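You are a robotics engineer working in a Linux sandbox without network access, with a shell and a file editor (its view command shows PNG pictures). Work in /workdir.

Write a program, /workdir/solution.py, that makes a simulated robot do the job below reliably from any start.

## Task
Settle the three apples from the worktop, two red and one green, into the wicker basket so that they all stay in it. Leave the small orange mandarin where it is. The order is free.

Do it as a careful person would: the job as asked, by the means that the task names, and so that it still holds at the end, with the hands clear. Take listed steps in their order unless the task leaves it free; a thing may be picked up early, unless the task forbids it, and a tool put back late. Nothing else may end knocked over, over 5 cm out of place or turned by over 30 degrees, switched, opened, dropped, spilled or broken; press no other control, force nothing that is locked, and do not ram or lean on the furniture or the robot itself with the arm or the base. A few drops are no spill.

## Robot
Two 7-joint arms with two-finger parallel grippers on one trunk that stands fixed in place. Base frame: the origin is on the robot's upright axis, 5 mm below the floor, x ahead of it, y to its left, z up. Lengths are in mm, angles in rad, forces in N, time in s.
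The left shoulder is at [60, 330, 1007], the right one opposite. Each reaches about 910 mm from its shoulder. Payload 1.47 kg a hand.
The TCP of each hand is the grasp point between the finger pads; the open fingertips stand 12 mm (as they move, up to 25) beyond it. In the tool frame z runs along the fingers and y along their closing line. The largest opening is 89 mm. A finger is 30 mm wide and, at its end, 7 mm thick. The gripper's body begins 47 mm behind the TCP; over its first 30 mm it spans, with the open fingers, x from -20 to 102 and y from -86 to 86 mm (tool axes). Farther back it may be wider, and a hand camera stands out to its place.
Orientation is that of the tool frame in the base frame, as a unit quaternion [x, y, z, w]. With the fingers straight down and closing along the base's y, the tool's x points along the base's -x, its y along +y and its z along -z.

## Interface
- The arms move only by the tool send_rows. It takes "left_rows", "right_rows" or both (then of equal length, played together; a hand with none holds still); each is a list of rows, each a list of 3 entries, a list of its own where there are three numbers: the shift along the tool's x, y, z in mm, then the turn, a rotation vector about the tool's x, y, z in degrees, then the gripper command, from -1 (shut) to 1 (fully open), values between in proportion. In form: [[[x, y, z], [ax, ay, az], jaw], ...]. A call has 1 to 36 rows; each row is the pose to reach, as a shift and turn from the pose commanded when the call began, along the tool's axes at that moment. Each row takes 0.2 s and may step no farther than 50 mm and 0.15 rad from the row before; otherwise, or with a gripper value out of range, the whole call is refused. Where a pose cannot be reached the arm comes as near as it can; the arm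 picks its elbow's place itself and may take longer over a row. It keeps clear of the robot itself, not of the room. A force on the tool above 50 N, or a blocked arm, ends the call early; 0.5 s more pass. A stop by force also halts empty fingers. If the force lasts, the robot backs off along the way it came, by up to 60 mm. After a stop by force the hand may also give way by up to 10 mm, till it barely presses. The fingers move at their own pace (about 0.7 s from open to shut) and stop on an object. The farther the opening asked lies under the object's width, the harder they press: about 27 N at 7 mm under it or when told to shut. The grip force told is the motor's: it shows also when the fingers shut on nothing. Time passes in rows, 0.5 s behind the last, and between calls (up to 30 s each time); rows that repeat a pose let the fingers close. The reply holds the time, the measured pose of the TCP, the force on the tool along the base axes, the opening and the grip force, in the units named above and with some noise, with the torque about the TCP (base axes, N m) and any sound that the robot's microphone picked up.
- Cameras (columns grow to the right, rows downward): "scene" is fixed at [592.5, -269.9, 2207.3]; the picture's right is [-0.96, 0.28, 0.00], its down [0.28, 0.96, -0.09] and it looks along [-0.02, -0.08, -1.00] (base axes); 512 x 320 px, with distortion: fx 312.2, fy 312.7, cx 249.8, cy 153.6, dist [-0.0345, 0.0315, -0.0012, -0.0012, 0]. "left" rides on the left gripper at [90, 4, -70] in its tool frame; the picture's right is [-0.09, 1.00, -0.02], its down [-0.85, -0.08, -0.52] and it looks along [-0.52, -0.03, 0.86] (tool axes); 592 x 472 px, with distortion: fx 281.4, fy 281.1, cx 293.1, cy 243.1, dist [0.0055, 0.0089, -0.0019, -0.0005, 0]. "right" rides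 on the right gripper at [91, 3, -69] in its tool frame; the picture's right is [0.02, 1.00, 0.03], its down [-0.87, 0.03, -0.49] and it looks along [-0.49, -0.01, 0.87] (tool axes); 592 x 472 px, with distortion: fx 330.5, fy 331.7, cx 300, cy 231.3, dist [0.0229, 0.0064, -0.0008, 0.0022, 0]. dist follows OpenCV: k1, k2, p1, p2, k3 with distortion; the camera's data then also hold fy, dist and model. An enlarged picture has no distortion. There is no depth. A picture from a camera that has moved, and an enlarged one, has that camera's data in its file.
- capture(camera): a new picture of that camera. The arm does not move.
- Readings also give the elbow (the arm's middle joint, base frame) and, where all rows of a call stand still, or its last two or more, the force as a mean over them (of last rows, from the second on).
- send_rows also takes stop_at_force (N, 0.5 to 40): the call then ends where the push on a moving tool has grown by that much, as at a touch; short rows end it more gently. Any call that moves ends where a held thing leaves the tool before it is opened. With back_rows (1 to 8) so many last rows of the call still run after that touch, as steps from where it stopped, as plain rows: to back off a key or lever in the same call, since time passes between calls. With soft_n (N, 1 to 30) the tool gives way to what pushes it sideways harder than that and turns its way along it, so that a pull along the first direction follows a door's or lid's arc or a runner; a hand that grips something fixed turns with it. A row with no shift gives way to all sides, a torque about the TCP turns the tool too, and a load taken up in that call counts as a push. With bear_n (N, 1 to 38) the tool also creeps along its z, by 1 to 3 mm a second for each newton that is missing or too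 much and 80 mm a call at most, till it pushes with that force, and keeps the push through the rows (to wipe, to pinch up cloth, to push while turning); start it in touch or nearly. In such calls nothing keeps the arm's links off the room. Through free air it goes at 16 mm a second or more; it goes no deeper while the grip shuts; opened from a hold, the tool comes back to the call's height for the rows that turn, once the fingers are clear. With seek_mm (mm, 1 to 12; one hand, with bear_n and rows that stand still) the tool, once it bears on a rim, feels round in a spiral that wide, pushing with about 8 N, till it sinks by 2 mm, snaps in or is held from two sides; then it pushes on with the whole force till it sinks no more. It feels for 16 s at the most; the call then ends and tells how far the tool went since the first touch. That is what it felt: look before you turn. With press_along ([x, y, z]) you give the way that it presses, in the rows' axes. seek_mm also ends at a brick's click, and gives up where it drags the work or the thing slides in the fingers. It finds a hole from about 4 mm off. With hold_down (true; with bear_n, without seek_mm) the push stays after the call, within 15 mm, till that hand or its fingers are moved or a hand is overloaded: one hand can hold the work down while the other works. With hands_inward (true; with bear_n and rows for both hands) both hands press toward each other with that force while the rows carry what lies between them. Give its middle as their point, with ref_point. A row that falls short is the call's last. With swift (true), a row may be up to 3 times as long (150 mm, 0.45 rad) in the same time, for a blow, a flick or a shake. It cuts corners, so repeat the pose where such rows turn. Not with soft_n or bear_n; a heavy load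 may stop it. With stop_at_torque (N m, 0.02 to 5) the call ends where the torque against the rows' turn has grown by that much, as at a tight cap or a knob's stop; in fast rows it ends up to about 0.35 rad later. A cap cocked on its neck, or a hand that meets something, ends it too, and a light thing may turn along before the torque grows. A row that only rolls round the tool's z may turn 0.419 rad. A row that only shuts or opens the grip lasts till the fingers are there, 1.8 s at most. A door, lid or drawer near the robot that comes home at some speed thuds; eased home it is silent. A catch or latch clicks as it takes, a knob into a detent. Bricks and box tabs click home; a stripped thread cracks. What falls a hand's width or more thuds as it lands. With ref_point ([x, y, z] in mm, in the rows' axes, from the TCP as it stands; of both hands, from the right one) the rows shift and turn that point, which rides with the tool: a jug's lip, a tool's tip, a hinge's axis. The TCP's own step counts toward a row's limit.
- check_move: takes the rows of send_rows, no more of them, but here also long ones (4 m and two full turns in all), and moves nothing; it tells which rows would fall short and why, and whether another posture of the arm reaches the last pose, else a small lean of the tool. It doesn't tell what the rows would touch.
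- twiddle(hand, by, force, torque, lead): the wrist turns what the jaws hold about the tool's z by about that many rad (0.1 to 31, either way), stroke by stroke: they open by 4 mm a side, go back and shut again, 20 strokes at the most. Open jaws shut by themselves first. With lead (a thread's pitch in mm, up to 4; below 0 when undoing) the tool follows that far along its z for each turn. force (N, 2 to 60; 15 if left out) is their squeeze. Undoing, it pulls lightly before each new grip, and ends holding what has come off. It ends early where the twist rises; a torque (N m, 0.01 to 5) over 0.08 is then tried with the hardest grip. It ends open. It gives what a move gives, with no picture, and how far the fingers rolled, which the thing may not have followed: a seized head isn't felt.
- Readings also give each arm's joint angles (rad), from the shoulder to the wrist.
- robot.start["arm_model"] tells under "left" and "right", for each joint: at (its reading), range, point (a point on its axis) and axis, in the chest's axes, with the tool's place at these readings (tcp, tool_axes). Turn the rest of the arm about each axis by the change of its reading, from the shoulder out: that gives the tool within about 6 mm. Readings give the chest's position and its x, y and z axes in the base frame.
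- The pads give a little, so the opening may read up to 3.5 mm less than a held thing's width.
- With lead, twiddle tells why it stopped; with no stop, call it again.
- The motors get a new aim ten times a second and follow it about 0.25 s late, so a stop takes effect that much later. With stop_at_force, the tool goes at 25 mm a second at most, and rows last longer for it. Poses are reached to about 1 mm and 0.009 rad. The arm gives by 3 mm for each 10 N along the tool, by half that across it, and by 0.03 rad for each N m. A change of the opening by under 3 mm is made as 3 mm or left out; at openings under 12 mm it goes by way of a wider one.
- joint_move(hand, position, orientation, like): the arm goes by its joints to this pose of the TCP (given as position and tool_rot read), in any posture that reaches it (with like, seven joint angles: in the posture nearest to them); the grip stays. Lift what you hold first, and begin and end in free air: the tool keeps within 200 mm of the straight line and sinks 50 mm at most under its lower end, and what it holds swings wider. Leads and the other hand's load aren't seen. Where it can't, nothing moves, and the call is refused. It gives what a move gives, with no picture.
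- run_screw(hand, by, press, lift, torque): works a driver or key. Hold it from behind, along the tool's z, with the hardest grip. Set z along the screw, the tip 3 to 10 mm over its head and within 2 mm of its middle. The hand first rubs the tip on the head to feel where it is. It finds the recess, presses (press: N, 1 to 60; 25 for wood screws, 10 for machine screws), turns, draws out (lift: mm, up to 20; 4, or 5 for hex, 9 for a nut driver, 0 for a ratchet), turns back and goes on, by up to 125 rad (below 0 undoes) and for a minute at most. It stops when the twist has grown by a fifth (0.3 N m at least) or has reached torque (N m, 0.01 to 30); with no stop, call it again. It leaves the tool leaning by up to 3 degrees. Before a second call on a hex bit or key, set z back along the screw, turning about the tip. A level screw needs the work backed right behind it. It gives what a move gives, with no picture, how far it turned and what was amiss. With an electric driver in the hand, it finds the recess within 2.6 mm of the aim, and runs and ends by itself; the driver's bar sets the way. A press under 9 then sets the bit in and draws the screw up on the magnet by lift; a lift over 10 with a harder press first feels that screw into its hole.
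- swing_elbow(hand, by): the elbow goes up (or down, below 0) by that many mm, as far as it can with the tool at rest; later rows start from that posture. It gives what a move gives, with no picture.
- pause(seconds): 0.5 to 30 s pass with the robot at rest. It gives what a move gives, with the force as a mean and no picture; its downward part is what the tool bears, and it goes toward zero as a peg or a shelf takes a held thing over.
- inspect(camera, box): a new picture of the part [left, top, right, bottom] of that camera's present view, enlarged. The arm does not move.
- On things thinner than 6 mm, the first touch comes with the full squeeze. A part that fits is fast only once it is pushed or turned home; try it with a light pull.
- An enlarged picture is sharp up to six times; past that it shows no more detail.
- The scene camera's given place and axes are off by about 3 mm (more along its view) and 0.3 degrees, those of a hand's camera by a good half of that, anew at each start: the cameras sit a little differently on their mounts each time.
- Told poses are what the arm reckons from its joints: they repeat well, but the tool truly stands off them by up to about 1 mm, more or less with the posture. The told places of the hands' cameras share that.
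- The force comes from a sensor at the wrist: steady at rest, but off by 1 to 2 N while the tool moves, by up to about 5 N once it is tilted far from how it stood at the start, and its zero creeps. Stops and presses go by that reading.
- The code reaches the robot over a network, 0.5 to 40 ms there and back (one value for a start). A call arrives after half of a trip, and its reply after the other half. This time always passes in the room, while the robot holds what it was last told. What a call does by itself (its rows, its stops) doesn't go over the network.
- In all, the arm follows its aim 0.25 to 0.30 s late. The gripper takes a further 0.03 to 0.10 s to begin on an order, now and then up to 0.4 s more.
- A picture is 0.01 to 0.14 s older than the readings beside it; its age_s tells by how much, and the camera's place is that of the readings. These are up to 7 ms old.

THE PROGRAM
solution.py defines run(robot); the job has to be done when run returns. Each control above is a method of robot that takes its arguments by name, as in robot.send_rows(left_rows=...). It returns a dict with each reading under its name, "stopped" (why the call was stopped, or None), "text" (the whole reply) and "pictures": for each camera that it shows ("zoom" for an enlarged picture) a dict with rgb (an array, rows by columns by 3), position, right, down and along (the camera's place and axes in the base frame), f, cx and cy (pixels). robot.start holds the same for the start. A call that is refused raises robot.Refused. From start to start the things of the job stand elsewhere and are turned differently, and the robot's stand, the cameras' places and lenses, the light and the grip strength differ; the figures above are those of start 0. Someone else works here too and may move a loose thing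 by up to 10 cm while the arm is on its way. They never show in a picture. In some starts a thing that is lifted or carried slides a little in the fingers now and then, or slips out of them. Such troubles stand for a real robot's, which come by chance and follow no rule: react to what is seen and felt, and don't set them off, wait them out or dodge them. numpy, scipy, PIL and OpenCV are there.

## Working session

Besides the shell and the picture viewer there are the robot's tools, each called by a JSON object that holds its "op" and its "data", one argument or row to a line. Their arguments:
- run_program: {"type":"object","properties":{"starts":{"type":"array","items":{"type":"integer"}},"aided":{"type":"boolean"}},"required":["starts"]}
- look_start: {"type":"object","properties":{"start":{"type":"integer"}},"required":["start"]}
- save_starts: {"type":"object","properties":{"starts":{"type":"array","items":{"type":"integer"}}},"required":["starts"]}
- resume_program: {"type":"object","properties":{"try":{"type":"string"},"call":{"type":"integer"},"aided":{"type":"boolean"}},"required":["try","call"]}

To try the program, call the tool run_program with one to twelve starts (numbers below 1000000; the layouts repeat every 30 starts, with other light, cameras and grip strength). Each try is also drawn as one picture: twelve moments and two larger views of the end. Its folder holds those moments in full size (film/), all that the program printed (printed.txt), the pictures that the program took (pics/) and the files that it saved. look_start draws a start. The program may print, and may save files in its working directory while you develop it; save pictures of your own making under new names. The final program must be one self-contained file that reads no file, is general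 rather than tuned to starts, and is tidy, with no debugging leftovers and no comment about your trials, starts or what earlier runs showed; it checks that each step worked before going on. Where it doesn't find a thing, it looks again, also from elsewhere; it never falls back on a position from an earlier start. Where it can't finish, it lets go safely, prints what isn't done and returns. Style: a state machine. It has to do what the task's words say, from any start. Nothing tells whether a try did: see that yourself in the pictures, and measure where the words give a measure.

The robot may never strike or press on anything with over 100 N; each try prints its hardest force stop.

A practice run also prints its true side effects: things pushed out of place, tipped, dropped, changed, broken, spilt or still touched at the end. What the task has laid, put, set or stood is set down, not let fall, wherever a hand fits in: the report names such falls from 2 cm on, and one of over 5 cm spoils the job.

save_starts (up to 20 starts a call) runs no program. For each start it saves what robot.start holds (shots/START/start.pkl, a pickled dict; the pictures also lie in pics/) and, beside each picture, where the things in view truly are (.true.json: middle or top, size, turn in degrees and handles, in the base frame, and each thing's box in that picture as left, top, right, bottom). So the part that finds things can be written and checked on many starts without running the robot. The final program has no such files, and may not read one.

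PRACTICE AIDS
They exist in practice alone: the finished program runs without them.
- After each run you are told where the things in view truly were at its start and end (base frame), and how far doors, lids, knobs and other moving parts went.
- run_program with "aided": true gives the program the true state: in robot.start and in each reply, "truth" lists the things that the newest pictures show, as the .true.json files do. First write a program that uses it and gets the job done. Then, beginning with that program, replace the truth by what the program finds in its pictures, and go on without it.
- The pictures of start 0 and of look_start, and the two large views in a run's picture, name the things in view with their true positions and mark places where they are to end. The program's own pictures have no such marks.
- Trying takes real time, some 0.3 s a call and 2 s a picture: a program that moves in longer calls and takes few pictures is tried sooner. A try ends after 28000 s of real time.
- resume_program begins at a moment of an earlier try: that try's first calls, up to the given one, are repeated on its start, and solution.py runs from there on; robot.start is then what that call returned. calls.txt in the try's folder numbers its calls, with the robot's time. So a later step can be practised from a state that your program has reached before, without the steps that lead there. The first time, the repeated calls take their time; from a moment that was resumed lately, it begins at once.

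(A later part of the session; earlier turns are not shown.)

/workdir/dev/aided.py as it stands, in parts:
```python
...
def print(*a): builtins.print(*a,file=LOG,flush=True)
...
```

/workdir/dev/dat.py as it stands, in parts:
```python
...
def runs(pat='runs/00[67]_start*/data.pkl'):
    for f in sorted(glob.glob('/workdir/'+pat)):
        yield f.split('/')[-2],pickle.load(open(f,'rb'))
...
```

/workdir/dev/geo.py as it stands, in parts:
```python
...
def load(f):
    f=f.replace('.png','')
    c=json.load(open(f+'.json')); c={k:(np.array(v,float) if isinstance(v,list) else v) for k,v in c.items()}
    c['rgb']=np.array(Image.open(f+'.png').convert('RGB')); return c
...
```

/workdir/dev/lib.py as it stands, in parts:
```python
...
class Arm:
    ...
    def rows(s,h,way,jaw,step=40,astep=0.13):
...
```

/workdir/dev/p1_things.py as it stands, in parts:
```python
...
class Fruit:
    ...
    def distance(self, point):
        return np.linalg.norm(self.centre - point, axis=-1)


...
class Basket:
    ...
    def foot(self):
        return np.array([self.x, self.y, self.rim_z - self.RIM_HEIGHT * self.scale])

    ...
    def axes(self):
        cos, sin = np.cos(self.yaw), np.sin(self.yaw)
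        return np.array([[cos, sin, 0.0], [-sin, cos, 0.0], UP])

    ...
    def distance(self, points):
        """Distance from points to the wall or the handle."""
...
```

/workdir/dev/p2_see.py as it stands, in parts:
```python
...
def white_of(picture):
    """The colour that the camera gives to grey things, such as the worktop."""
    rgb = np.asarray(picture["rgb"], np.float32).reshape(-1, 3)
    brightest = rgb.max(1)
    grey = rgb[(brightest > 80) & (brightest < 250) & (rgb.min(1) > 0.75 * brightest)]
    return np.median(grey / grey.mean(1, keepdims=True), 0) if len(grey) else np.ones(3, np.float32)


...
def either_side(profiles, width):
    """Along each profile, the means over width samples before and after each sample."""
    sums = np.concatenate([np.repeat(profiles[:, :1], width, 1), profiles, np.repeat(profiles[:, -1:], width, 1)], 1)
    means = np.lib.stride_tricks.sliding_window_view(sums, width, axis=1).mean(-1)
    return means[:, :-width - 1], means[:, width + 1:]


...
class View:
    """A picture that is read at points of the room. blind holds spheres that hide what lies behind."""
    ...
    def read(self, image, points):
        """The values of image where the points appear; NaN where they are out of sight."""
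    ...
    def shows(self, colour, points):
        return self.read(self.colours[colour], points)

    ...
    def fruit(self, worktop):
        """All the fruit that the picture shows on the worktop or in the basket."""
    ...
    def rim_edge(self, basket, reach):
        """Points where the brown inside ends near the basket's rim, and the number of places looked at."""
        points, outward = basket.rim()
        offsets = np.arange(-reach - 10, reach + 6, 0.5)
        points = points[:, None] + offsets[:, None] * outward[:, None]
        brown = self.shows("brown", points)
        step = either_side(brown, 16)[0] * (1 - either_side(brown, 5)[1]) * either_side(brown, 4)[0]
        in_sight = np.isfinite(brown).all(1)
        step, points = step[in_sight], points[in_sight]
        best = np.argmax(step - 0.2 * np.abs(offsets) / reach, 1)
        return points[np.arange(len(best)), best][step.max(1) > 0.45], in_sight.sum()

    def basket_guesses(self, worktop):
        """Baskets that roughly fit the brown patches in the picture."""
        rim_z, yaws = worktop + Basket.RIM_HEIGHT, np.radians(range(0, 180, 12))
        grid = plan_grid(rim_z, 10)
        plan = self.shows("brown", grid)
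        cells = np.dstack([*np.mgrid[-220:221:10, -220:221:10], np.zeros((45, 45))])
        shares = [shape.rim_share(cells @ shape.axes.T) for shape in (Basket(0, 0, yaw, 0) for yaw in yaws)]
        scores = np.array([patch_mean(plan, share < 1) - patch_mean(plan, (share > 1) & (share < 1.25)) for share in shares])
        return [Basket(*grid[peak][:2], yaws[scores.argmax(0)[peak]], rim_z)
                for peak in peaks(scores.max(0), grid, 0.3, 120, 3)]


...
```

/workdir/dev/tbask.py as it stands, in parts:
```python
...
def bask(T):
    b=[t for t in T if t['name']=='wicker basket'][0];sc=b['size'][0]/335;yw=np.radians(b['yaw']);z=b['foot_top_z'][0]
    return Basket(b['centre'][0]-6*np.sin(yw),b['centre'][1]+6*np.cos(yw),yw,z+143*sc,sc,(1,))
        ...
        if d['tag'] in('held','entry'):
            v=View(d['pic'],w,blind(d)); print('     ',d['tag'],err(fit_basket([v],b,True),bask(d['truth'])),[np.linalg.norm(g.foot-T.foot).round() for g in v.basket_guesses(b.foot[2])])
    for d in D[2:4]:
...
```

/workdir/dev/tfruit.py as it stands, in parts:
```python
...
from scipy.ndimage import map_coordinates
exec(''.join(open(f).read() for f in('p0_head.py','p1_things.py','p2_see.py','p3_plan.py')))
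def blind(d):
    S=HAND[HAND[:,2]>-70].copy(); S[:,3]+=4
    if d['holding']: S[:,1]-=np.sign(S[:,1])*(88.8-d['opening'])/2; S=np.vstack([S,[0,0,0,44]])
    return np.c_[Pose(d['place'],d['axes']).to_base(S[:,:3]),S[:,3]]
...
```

View /workdir/pics/a.png

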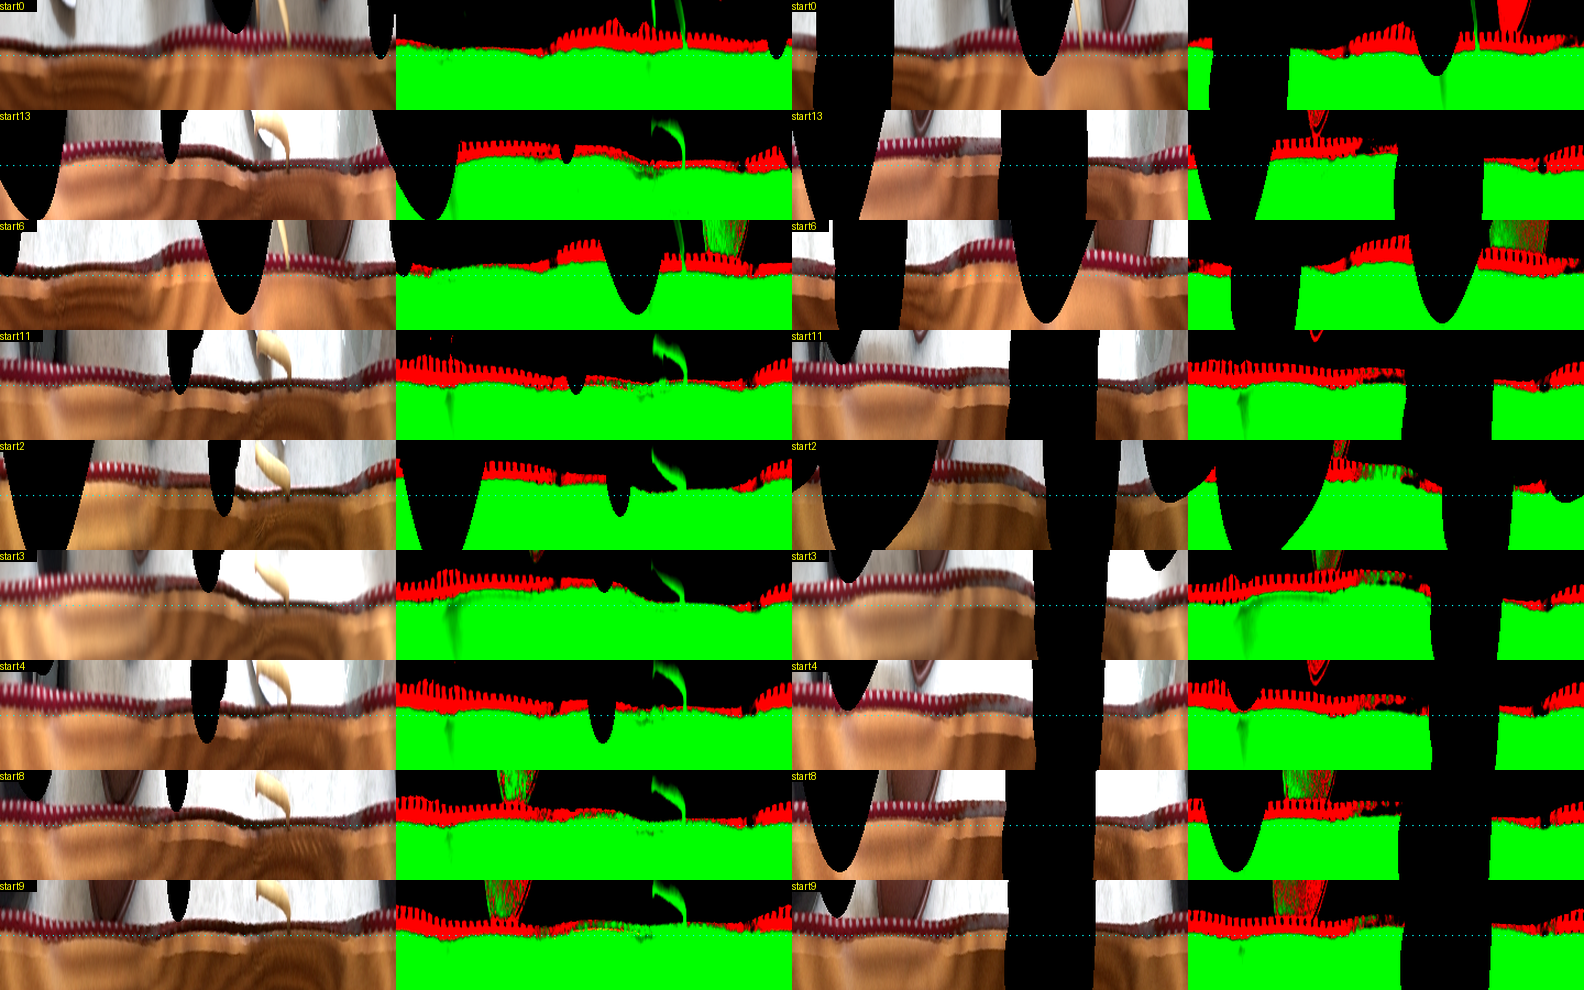

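```bash
cd /workdir/dev && python3 - <<'E'
s=open('p2_see.py').read()
a=s.index("        offsets = np.arange(-reach - 10"); b=s.index("    def basket_guesses")
s=s[:a]+'''        offsets = np.arange(-reach - 6, reach + 3, 0.5)
        points = points[:, None] + offsets[:, None] * outward[:, None]
        brown = self.shows("brown", points)
        inside, outside = either_side(self.read(self.tint, points)[..., 2], 5)
        drop = np.nan_to_num((inside - outside) * either_side(brown, 12)[0])
        best = np.argmax(drop * (1 - 0.3 * np.abs(offsets) / reach), 1)
        in_sight = np.isfinite(brown[:, np.abs(offsets + 2) < 8]).all(1)
        return points[np.arange(len(best)), best][in_sight & (drop.max(1) > 0.1)], in_sight.sum()

'''+s[b:]
open('p2_see.py','w').write(s)
E
sed -i 's/,\[np.linalg.norm(g.foot-T.foot).round() for g in v.basket_guesses(b.foot\[2\])\]//' tbask.py; python3 tbask.py | cut -c1-200
```

```text
006_start0 3 [-3.1  3.8 -5. ] loc [4.2 2.5] yaw -2.0 rim -5.9 sc -0.006 0 
   two [-0.8  1.7  9.6] loc [1.8 0.6] yaw 0.4 rim 7.0 sc -0.018 [164 176] 
   one [ 1.  -0.5  0.3] loc [-0.6 -0.9] yaw 0.4 rim 1.0 sc 0.005 [85 86] 0.12
   handle 1 [[[7.0, 7.0], [6.0, 6.0]], [[6.0, 13.0], [0.0, 13.0]]]
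      held [-1.6  1.9  9.6] loc [2.1 1.4] yaw 1.3 rim 7.0 sc -0.018 [61 62]
      entry [-0.8 -2.1  9.6] loc [-2.   1.1] yaw 0.3 rim 7.0 sc -0.018 [27 30]
      held [-1.3  2.1  9.6] loc [2.2 1. ] yaw 1.2 rim 7.0 sc -0.018 [61 62]
      entry [-0.3 -1.6  9.6] loc [-1.5  0.5] yaw 1.3 rim 7.0 sc -0.018 [33 36]
      held [-1.4  2.4  9.6] loc [2.6 1. ] yaw 1.2 rim 7.0 sc -0.018 [62 63]
      entry [ 2.9 -0.8  9.6] loc [-1.2 -2.7] yaw 2.9 rim 7.0 sc -0.018 [18 18]
      survey [None, None]
      survey [None]
006_start13 2 [-4.  10.7  8. ] loc [-10.7  -3.4] yaw 3.0 rim 5.4 sc -0.018 0 
   two [ 2.3  3.5 -1.2] loc [-3.3  2.4] yaw -0.5 rim -0.7 sc 0.003 [143 160] 
   one [2.  4.4 8. ] loc [-4.2  2.2] yaw -0.4 rim 5.5 sc -0.018 [68 70] 0.12
   handle -1 [[[0.1, 4.0], [0.0, 1.0]], [[12.8, 13.0], [12.5, 13.0]]]
      held [ 2.7  2.8 -1.2] loc [-2.6  2.7] yaw -0.4 rim -0.7 sc 0.003 [53 53]
      entry [ 8.2  0.1 -1.2] loc [0.3 8. ] yaw -3.5 rim -0.7 sc 0.003 [13 13]
      held [ 3.5  3.1 -1.2] loc [-2.8  3.6] yaw -0.3 rim -0.7 sc 0.003 [52 52]
      entry [ 4.   1.9 -1.2] loc [-1.6  4.1] yaw -1.5 rim -0.7 sc 0.003 [17 17]
      held [ 3.6  3.  -1.2] loc [-2.8  3.7] yaw -0.2 rim -0.7 sc 0.003 [51 52]
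      entry [ 7.1  5.1 -1.2] loc [-4.7  7.3] yaw -0.2 rim -0.7 sc 0.003 [14 14]
      survey [None, None, None]
      survey [None]
006_start6 2 [-0.   0.2  5. ] loc [ 0.2 -0. ] yaw 4.0 rim 5.0 sc 0.000 0 
   two [-1.  -1.7  8.8] loc [-1.7  1.1] yaw 0.4 rim 6.8 sc -0.014 [152 162] 
   one [-0.5 -2.5  4. ] loc [-2.5  0.6] yaw 0.7 rim 3.7 sc -0.002 [73 73] 0.12
   handle 1 [[[3.0, 3.0], [3.0, 3.0]], [[0.0, 13.0], [0.0, 13.0]]]
      held [-1.2 -1.8  8.8] loc [-1.7  1.3] yaw 1.3 rim 6.8 sc -0.014 [58 58]
      entry [-1.3 -1.1  8.8] loc [-1.   1.3] yaw 3.1 rim 6.8 sc -0.014 [16 16]
      held [-1.7 -1.3  8.8] loc [-1.3  1.7] yaw 1.7 rim 6.8 sc -0.014 [59 59]
      entry [1.  1.8 8.8] loc [ 1.8 -1. ] yaw -1.9 rim 6.8 sc -0.014 [29 32]
      held [-1.6 -2.9  8.8] loc [-2.8  1.7] yaw 1.5 rim 6.8 sc -0.014 [59 59]
      entry [ -1.7 -10.5   8.8] loc [-10.5   2.1] yaw -0.1 rim 6.8 sc -0.014 [16 16]
      survey [None, None, None]
      survey [None]
007_start11 1 [-7.   1.1  8. ] loc [-1. -7.] yaw 7.0 rim 6.7 sc -0.009 0 
   two [-0.1  0.6  7.8] loc [-0.6 -0.1] yaw 0.4 rim 4.5 sc -0.022 [160 176] 
   one [ 0.6 -0.6  4.9] loc [0.6 0.6] yaw 0.4 rim 2.7 sc -0.015 [84 86] 0.12
   handle -1 [[[0.9, 13.0], [0.0, 13.0]], [[13.0, 13.0], [10.6, 12.0]]]
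      held [-0.1  0.8  7.8] loc [-0.8 -0.1] yaw 0.8 rim 4.5 sc -0.022 [70 70]
      held [-0.4  0.7  7.8] loc [-0.7 -0.4] yaw 1.0 rim 4.5 sc -0.022 [68 69]
      held [-0.2  0.8  7.8] loc [-0.8 -0.2] yaw 0.9 rim 4.5 sc -0.022 [67 69]
      survey [None, None]
      survey [None]
007_start2 3 [-2.8  1.7  2. ] loc [-0.8 -3.1] yaw -2.0 rim 1.1 sc -0.006 0 
   two [-0.3  2.1 17.7] loc [-2.  -0.9] yaw -0.7 rim 13.8 sc -0.027 [123 139] 
   one [ 1.8 -0.9  5.8] loc [0.4 2. ] yaw -0.1 rim 6.1 sc 0.002 [62 65] 0.12
   handle -1 [[[0.0, 0.0], [0.0, 1.0]], [[12.4, 13.0], [9.6, 13.0]]]
      held [-0.3  0.7 17.7] loc [-0.6 -0.5] yaw 1.4 rim 13.8 sc -0.027 [28 33]
      held [ 0.4  0.2 17.7] loc [-0.3  0.3] yaw 0.7 rim 13.8 sc -0.027 [29 32]
      held [-0.1  0.8 17.7] loc [-0.7 -0.4] yaw 1.3 rim 13.8 sc -0.027 [27 33]
      survey [None, None]
      survey [None, None]
007_start3 2 [-2.   6.5 -5. ] loc [-6.5 -2.6] yaw -1.0 rim -2.0 sc 0.021 0 
   two [2.3 4.1 5.8] loc [-4.4  2. ] yaw 0.3 rim 5.3 sc -0.003 [160 177] 
   one [ 4.8  1.5 -4.5] loc [-2.   4.7] yaw 0.4 rim -1.3 sc 0.022 [83 86] 0.12
   handle -1 [[[0.0, 13.0], [0.0, 13.0]], [[13.0, 13.0], [12.7, 13.0]]]
      held [2.3 4.2 5.8] loc [-4.4  2. ] yaw 0.1 rim 5.3 sc -0.003 [74 74]
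      held [1.3 4.2 5.8] loc [-4.4  0.8] yaw 1.0 rim 5.3 sc -0.003 [70 74]
      held [1.2 4.5 5.8] loc [-4.7  0.7] yaw 1.0 rim 5.3 sc -0.003 [70 74]
      survey [None, None, None]
      survey [None]
007_start4 3 [ 1.  -7.5  4. ] loc [7.2 0.3] yaw 1.0 rim -2.8 sc -0.048 0 
   two [ 0.3 -0.3  6.4] loc [0.3 0.2] yaw 0.5 rim 4.7 sc -0.012 [163 174] 
   one [-1.1  1.3 13.5] loc [-1.3 -0.9] yaw 0.4 rim 9.3 sc -0.029 [83 84] 0.13
   handle -1 [[[0.1, 5.0], [0.0, 13.0]], [[12.9, 13.0], [12.6, 13.0]]]
      held [ 0.4 -0.5  6.4] loc [0.5 0.4] yaw 1.3 rim 4.7 sc -0.012 [63 67]
      held [ 0.1 -0.1  6.4] loc [0.1 0.1] yaw 1.3 rim 4.7 sc -0.012 [61 66]
      held [-0.  -0.3  6.4] loc [ 0.3 -0.1] yaw 1.3 rim 4.7 sc -0.012 [62 66]
      survey [None, None]
      survey [None]
007_start8 2 [-8.   5.4  0. ] loc [-6.4 -7.6] yaw 0.0 rim 4.7 sc 0.033 0 
   two [0.5 2.  4.7] loc [-2.   0.8] yaw -0.2 rim 3.6 sc -0.008 [165 178] 
   one [ 2.6 -0.8 -6.7] loc [1.1 2.6] yaw -0.3 rim -4.1 sc 0.018 [86 89] 0.13
   handle -1 [[[1.2, 8.0], [0.0, 13.0]], [[12.7, 13.0], [11.5, 13.0]]]
      held [0.8 1.6 4.7] loc [-1.6  1.1] yaw 0.4 rim 3.6 sc -0.008 [54 55]
      held [1.3 0.8 4.7] loc [-0.7  1.5] yaw 0.2 rim 3.6 sc -0.008 [56 57]
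      held [0.5 1.3 4.7] loc [-1.2  0.7] yaw 0.8 rim 3.6 sc -0.008 [55 55]
      survey [None, None, None]
      survey [None]
007_start9 1 [-5.7 -3.  -4. ] loc [ 1.  -6.5] yaw -1.0 rim 0.3 sc 0.030 0 
   two [-2.2  0.7  7.3] loc [-1.5 -1.9] yaw 0.2 rim 5.2 sc -0.015 [167 180] 
   one [ 0.5 -1.8 -8. ] loc [ 2.  -0.1] yaw 0.0 rim -5.0 sc 0.021 [87 90] 0.12
   handle -1 [[[2.2, 13.0], [0.0, 13.0]], [[12.3, 13.0], [11.3, 13.0]]]
      held [-2.4  0.9  7.3] loc [-1.7 -2.1] yaw 0.8 rim 5.2 sc -0.015 [66 69]
      held [-2.4  1.   7.3] loc [-1.8 -2. ] yaw 0.7 rim 5.2 sc -0.015 [68 68]
      held [-1.6  0.5  7.3] loc [-1.  -1.4] yaw 0.2 rim 5.2 sc -0.015 [68 69]
      survey [None, None]
      survey [None]
```

```bash
cd /workdir/dev && cat > t3.py <<'E'
from tbask import *
for n,D in runs():
    w=white_of(D[0]['pic']); T=bask(D[0]['truth']); rows={}
    for d in D:
        if d['tag'] not in('survey','standoff'): continue
        v=View(d['pic'],w,blind(d))
        for f in v.fruit(T.foot[2]):
            m=[t for t in d['truth'] if t['name'] in('apple','mandarin') and f.distance(t['centre'])<25]
            if m and f.dbg['sight']>0.95:
                s=f.sightings[0];o=m[0]['centre']-s.origin;L=np.linalg.norm(o); rows.setdefault(d['tag'],[]).append(np.r_[L,(v.axes@(L*s.bearing-o))[:2]])
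    print(n,{k:(np.mean(r,0).round(1).tolist(),np.std(r,0).round(1)[1:].tolist()) for k,r in rows.items()})
E
python3 t3.py
```

```text
006_start0 {'survey': ([454.8, -1.4, 0.9], [0.7, 0.7]), 'standoff': ([201.2, -1.1, 0.3], [0.6, 0.4])}
006_start13 {'survey': ([429.2, -4.7, -0.4], [0.4, 0.6]), 'standoff': ([198.1, -4.5, 0.3], [0.8, 0.2])}
006_start6 {'survey': ([468.2, 2.2, -1.4], [0.6, 0.8]), 'standoff': ([198.6, 1.8, -0.3], [0.7, 1.3])}
007_start11 {'survey': ([437.2, -2.4, -1.0], [1.2, 0.9]), 'standoff': ([211.8, -0.8, -0.4], [0.9, 0.6])}
007_start2 {'survey': ([475.7, -1.9, -3.7], [0.5, 1.1]), 'standoff': ([199.4, -1.1, -2.5], [0.2, 0.4])}
007_start3 {'survey': ([454.1, -5.0, -1.6], [1.0, 1.0]), 'standoff': ([204.7, -3.6, 1.5], [0.9, 0.3])}
007_start4 {'survey': ([479.2, 0.7, -0.8], [0.5, 0.3]), 'standoff': ([215.4, 0.0, -0.1], [0.5, 0.6])}
007_start8 {'survey': ([435.2, -2.8, -0.9], [0.4, 0.6]), 'standoff': ([200.4, -2.1, 1.5], [0.5, 0.7])}
007_start9 {'survey': ([455.0, 0.3, 1.5], [1.2, 1.0]), 'standoff': ([199.7, 0.0, 1.9], [1.3, 1.0])}
```

```bash
cd /workdir/dev && cat tplan.py; python3 - <<'E'
import pickle,numpy as np
from scipy.spatial.transform import Rotation
for s in range(20):
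    S=pickle.load(open(f'../shots/{s}/start.pkl','rb'));p=S['pictures']['right'];R=Rotation.from_quat(S['right_tool_rot']).as_matrix()
    c=(np.array(p['position'])-S['right_position'])@R;a=np.array(p['along'])@R
    al=np.degrees(np.arctan2(-a[0],a[2]));top=al-np.degrees(np.arctan(p['cy']/p['fy']));fin=np.degrees(np.arctan2(c[0]-15,12-c[2]))
    print(s,c.round(1),a.round(2),round(p['f']),'top %.0f finger %.0f mid %.0f'%(top,fin,(top+fin)/2),'dist' in p, p.get('model'),S['pictures']['scene'].get('model'),np.array(S['pictures']['scene']['dist']).round(3))
E
cat rooms.json
```

```text
import json,time
exec(open('p0_head.py').read()+open('p1_things.py').read()+open('p3_plan.py').read())
def truth(s):
    th={}
    for c in ['scene','left','right']:
        for t in json.load(open(f'/workdir/shots/{s}/pics/000_{c}.true.json'))['things']: th[(t['name'],tuple(t['centre']))]=t
    return list(th.values())
class V:
    def sees_past(s,p): return np.ones(p.shape[:-1],bool)
def desc(p):
    z=p.axes[:,2];return f"lean {np.degrees(np.arccos(-z[2])):.0f} head {np.degrees(np.arctan2(p.axes[1,0],p.axes[0,0])):.0f}"
def info(r,p,hold):
    h=p.to_base(HAND[:,:3]);w,f=arm_shape(p)
    return f"clr {(r.thing_distance(h)-HAND[:,3]).min():.0f}"+(f"/{(r.thing_distance(p.place)-38).min():.0f}" if hold else f" cup {(r.cupboard_distance(h)-HAND[:,3]).min():.0f}")+f" reach {np.linalg.norm(w-SHOULDER,axis=-1).max():.0f} j6 {np.degrees(np.arccos((f*p.axes[...,2]).sum(-1))).min():.0f}"
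for s in range(20):
    T=truth(s);b=[t for t in T if t['name']=='wicker basket'][0];sc=b['size'][0]/335;yw=np.radians(b['yaw']);z=b['foot_top_z'][0]
    B=Basket(b['centre'][0]-6*np.sin(yw),b['centre'][1]+6*np.cos(yw),z+143*sc,yw,sc,(1,))
    ap=sorted([Fruit('red',np.array(t['centre'])) for t in T if t['name']=='apple'],key=lambda f:np.linalg.norm(f.centre-SHOULDER))
    ot=[Fruit('orange',np.array(t['centre'])) for t in T if t['name']=='mandarin'];ins=[]
    for i,a in enumerate(ap):
        r=Room(z,B,ap[i+1:]+ot+ins);t0=time.time()
        g=r.grasp(a.centre,[V()]);t1=time.time()
        if g is None: print(s,'NO GRASP',a.centre);continue
        vp=r.viewpoint(B.foot+100*UP,holding=True)
        w=r.route(g.backed(110),vp,True);t2=time.time()
        wc=max(r.travel_cost(p.towards(q,np.linspace(0,1,30)),True).max() for p,q in zip([g.backed(110)]+w,w))
        sd=r.set_down(g.axes.T@UP,2-i);t3=time.time()
        if sd is None: print(s,'NO PLACE');continue
        sh=np.linspace(0,1,30)
        print(s,a.centre[:2],desc(g),info(r,g.towards(g.backed(110),sh),0),'| via',len(w)-1,round(wc),'|',B.to_local(sd[1].place)[:2].round(),desc(sd[1]),info(r,sd[0].towards(sd[1],sh),1),f'{t1-t0:.1f} {t2-t1:.1f} {t3-t2:.1f}')
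        ins.append(Fruit('red',sd[1].place))
0 [ 91.7   1.8 -69. ] [-0.5  -0.01  0.87] 330 top -5 finger 43 mid 19 True radial radial [-0.034  0.032 -0.001 -0.001  0.   ]
1 [ 87.5   0.4 -70.3] [-0.47  0.02  0.88] 312 top -11 finger 41 mid 15 True radial radial [-0.042  0.01  -0.002 -0.002  0.   ]
2 [ 87.6  -5.1 -68.9] [-0.56 -0.05  0.82] 354 top 1 finger 42 mid 21 True radial radial [-0.034  0.005 -0.001  0.003  0.   ]
3 [ 93.5   1.1 -71.1] [-0.45 -0.03  0.89] 352 top -7 finger 43 mid 18 True radial radial [-0.014 -0.001  0.001 -0.001  0.   ]
4 [ 95.7  -7.2 -69.7] [-0.53  0.04  0.85] 290 top -8 finger 45 mid 18 True radial radial [-0.02   0.003  0.001 -0.002  0.   ]
5 [ 95.4   5.1 -70.1] [-0.51  0.04  0.86] 283 top -9 finger 44 mid 17 True radial radial [-0.046  0.007  0.002 -0.     0.   ]
6 [ 90.6  -6.7 -65.6] [-0.57  0.06  0.82] 297 top -3 finger 44 mid 21 True radial radial [ 0.     0.001 -0.001  0.002  0.   ]
7 [ 84.2  -2.2 -66.3] [-0.54  0.06  0.84] 295 top -6 finger 41 mid 18 True radial radial [-0.018  0.015  0.002  0.001  0.   ]
8 [ 87.6   4.1 -69.3] [-0.52  0.05  0.85] 312 top -5 finger 42 mid 18 True radial radial [-0.055  0.004 -0.001 -0.001  0.   ]
9 [ 88.8   2.5 -68.6] [-0.51 -0.07  0.86] 289 top -9 finger 42 mid 17 True radial radial [-0.065  0.02   0.    -0.     0.   ]
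10 [ 92.4  -6.3 -70. ] [-0.46 -0.01  0.89] 333 top -9 finger 43 mid 17 True radial radial [-0.02  0.01  0.   -0.    0.  ]
11 [ 86.3   3.2 -69.9] [-0.46  0.02  0.89] 296 top -11 finger 41 mid 15 True radial radial [-0.011 -0.006 -0.001  0.     0.   ]
12 [ 88.8  -6.9 -65.5] [-0.53 -0.06  0.85] 336 top -2 finger 44 mid 21 True radial radial [-0.025 -0.006  0.001 -0.     0.   ]
13 [ 90.5   4.  -66. ] [-0.53 -0.01  0.85] 338 top -3 finger 44 mid 20 True radial radial [-0.036 -0.008 -0.    -0.002  0.   ]
14 [ 90.4   2.5 -66.6] [-0.53  0.01  0.85] 353 top 0 finger 44 mid 22 True radial radial [-0.022  0.014  0.     0.     0.   ]
15 [ 84.3  -5.5 -64.6] [-0.5   0.    0.86] 278 top -10 finger 42 mid 16 True radial radial [-0.02  -0.01  -0.001 -0.     0.   ]
16 [ 87.8   4.5 -71. ] [-0.47  0.01  0.88] 320 top -8 finger 41 mid 16 True radial radial [-0.013 -0.012 -0.    -0.001  0.   ]
17 [ 89.1   4.3 -65. ] [-0.5   0.07  0.87] 319 top -6 finger 44 mid 19 True radial radial [-0.004 -0.006 -0.    -0.001  0.   ]
18 [ 91.    4.9 -67.1] [-0.5  -0.04  0.86] 335 top -6 finger 44 mid 19 True radial radial [-0.021  0.008 -0.002 -0.002  0.   ]
19 [ 90.   -3.5 -69.3] [-0.55 -0.05  0.84] 360 top -0 finger 43 mid 21 True radial radial [-0.025  0.016 -0.     0.     0.   ]
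{"0": [354.0, -630.0, 0.5, 915.0], "1": [322.0, -620.0, -5.5, 920.0], "2": [406.0, -615.0, 3.5, 908.0], "3": [398.0, -660.0, 4.0, 915.0], "4": [434.0, -575.0, 3.0, 906.0], "5": [322.0, -635.0, -3.0, 911.0], "6": [410.0, -655.0, 1.0, 905.0], "7": [326.0, -410.0, -6.5, 919.0], "8": [326.0, -640.0, -2.0, 910.0], "9": [390.0, -605.0, 3.5, 914.0], "10": [386.0, -605.0, 0.5, 900.0], "11": [318.0, -655.0, -4.5, 902.0], "12": [326.0, -645.0, -6.0, 918.0], "13": [306.0, -730.0, -3.0, 902.0], "14": [410.0, -565.0, 7.0, 901.0], "15": [362.0, -625.0, 0.5, 918.0], "16": [366.0, -625.0, -3.0, 906.0], "17": [338.0, -680.0, -2.5, 912.0], "18": [454.0, -625.0, 7.5, 906.0], "19": [406.0, -580.0, 3.5, 914.0]}
```

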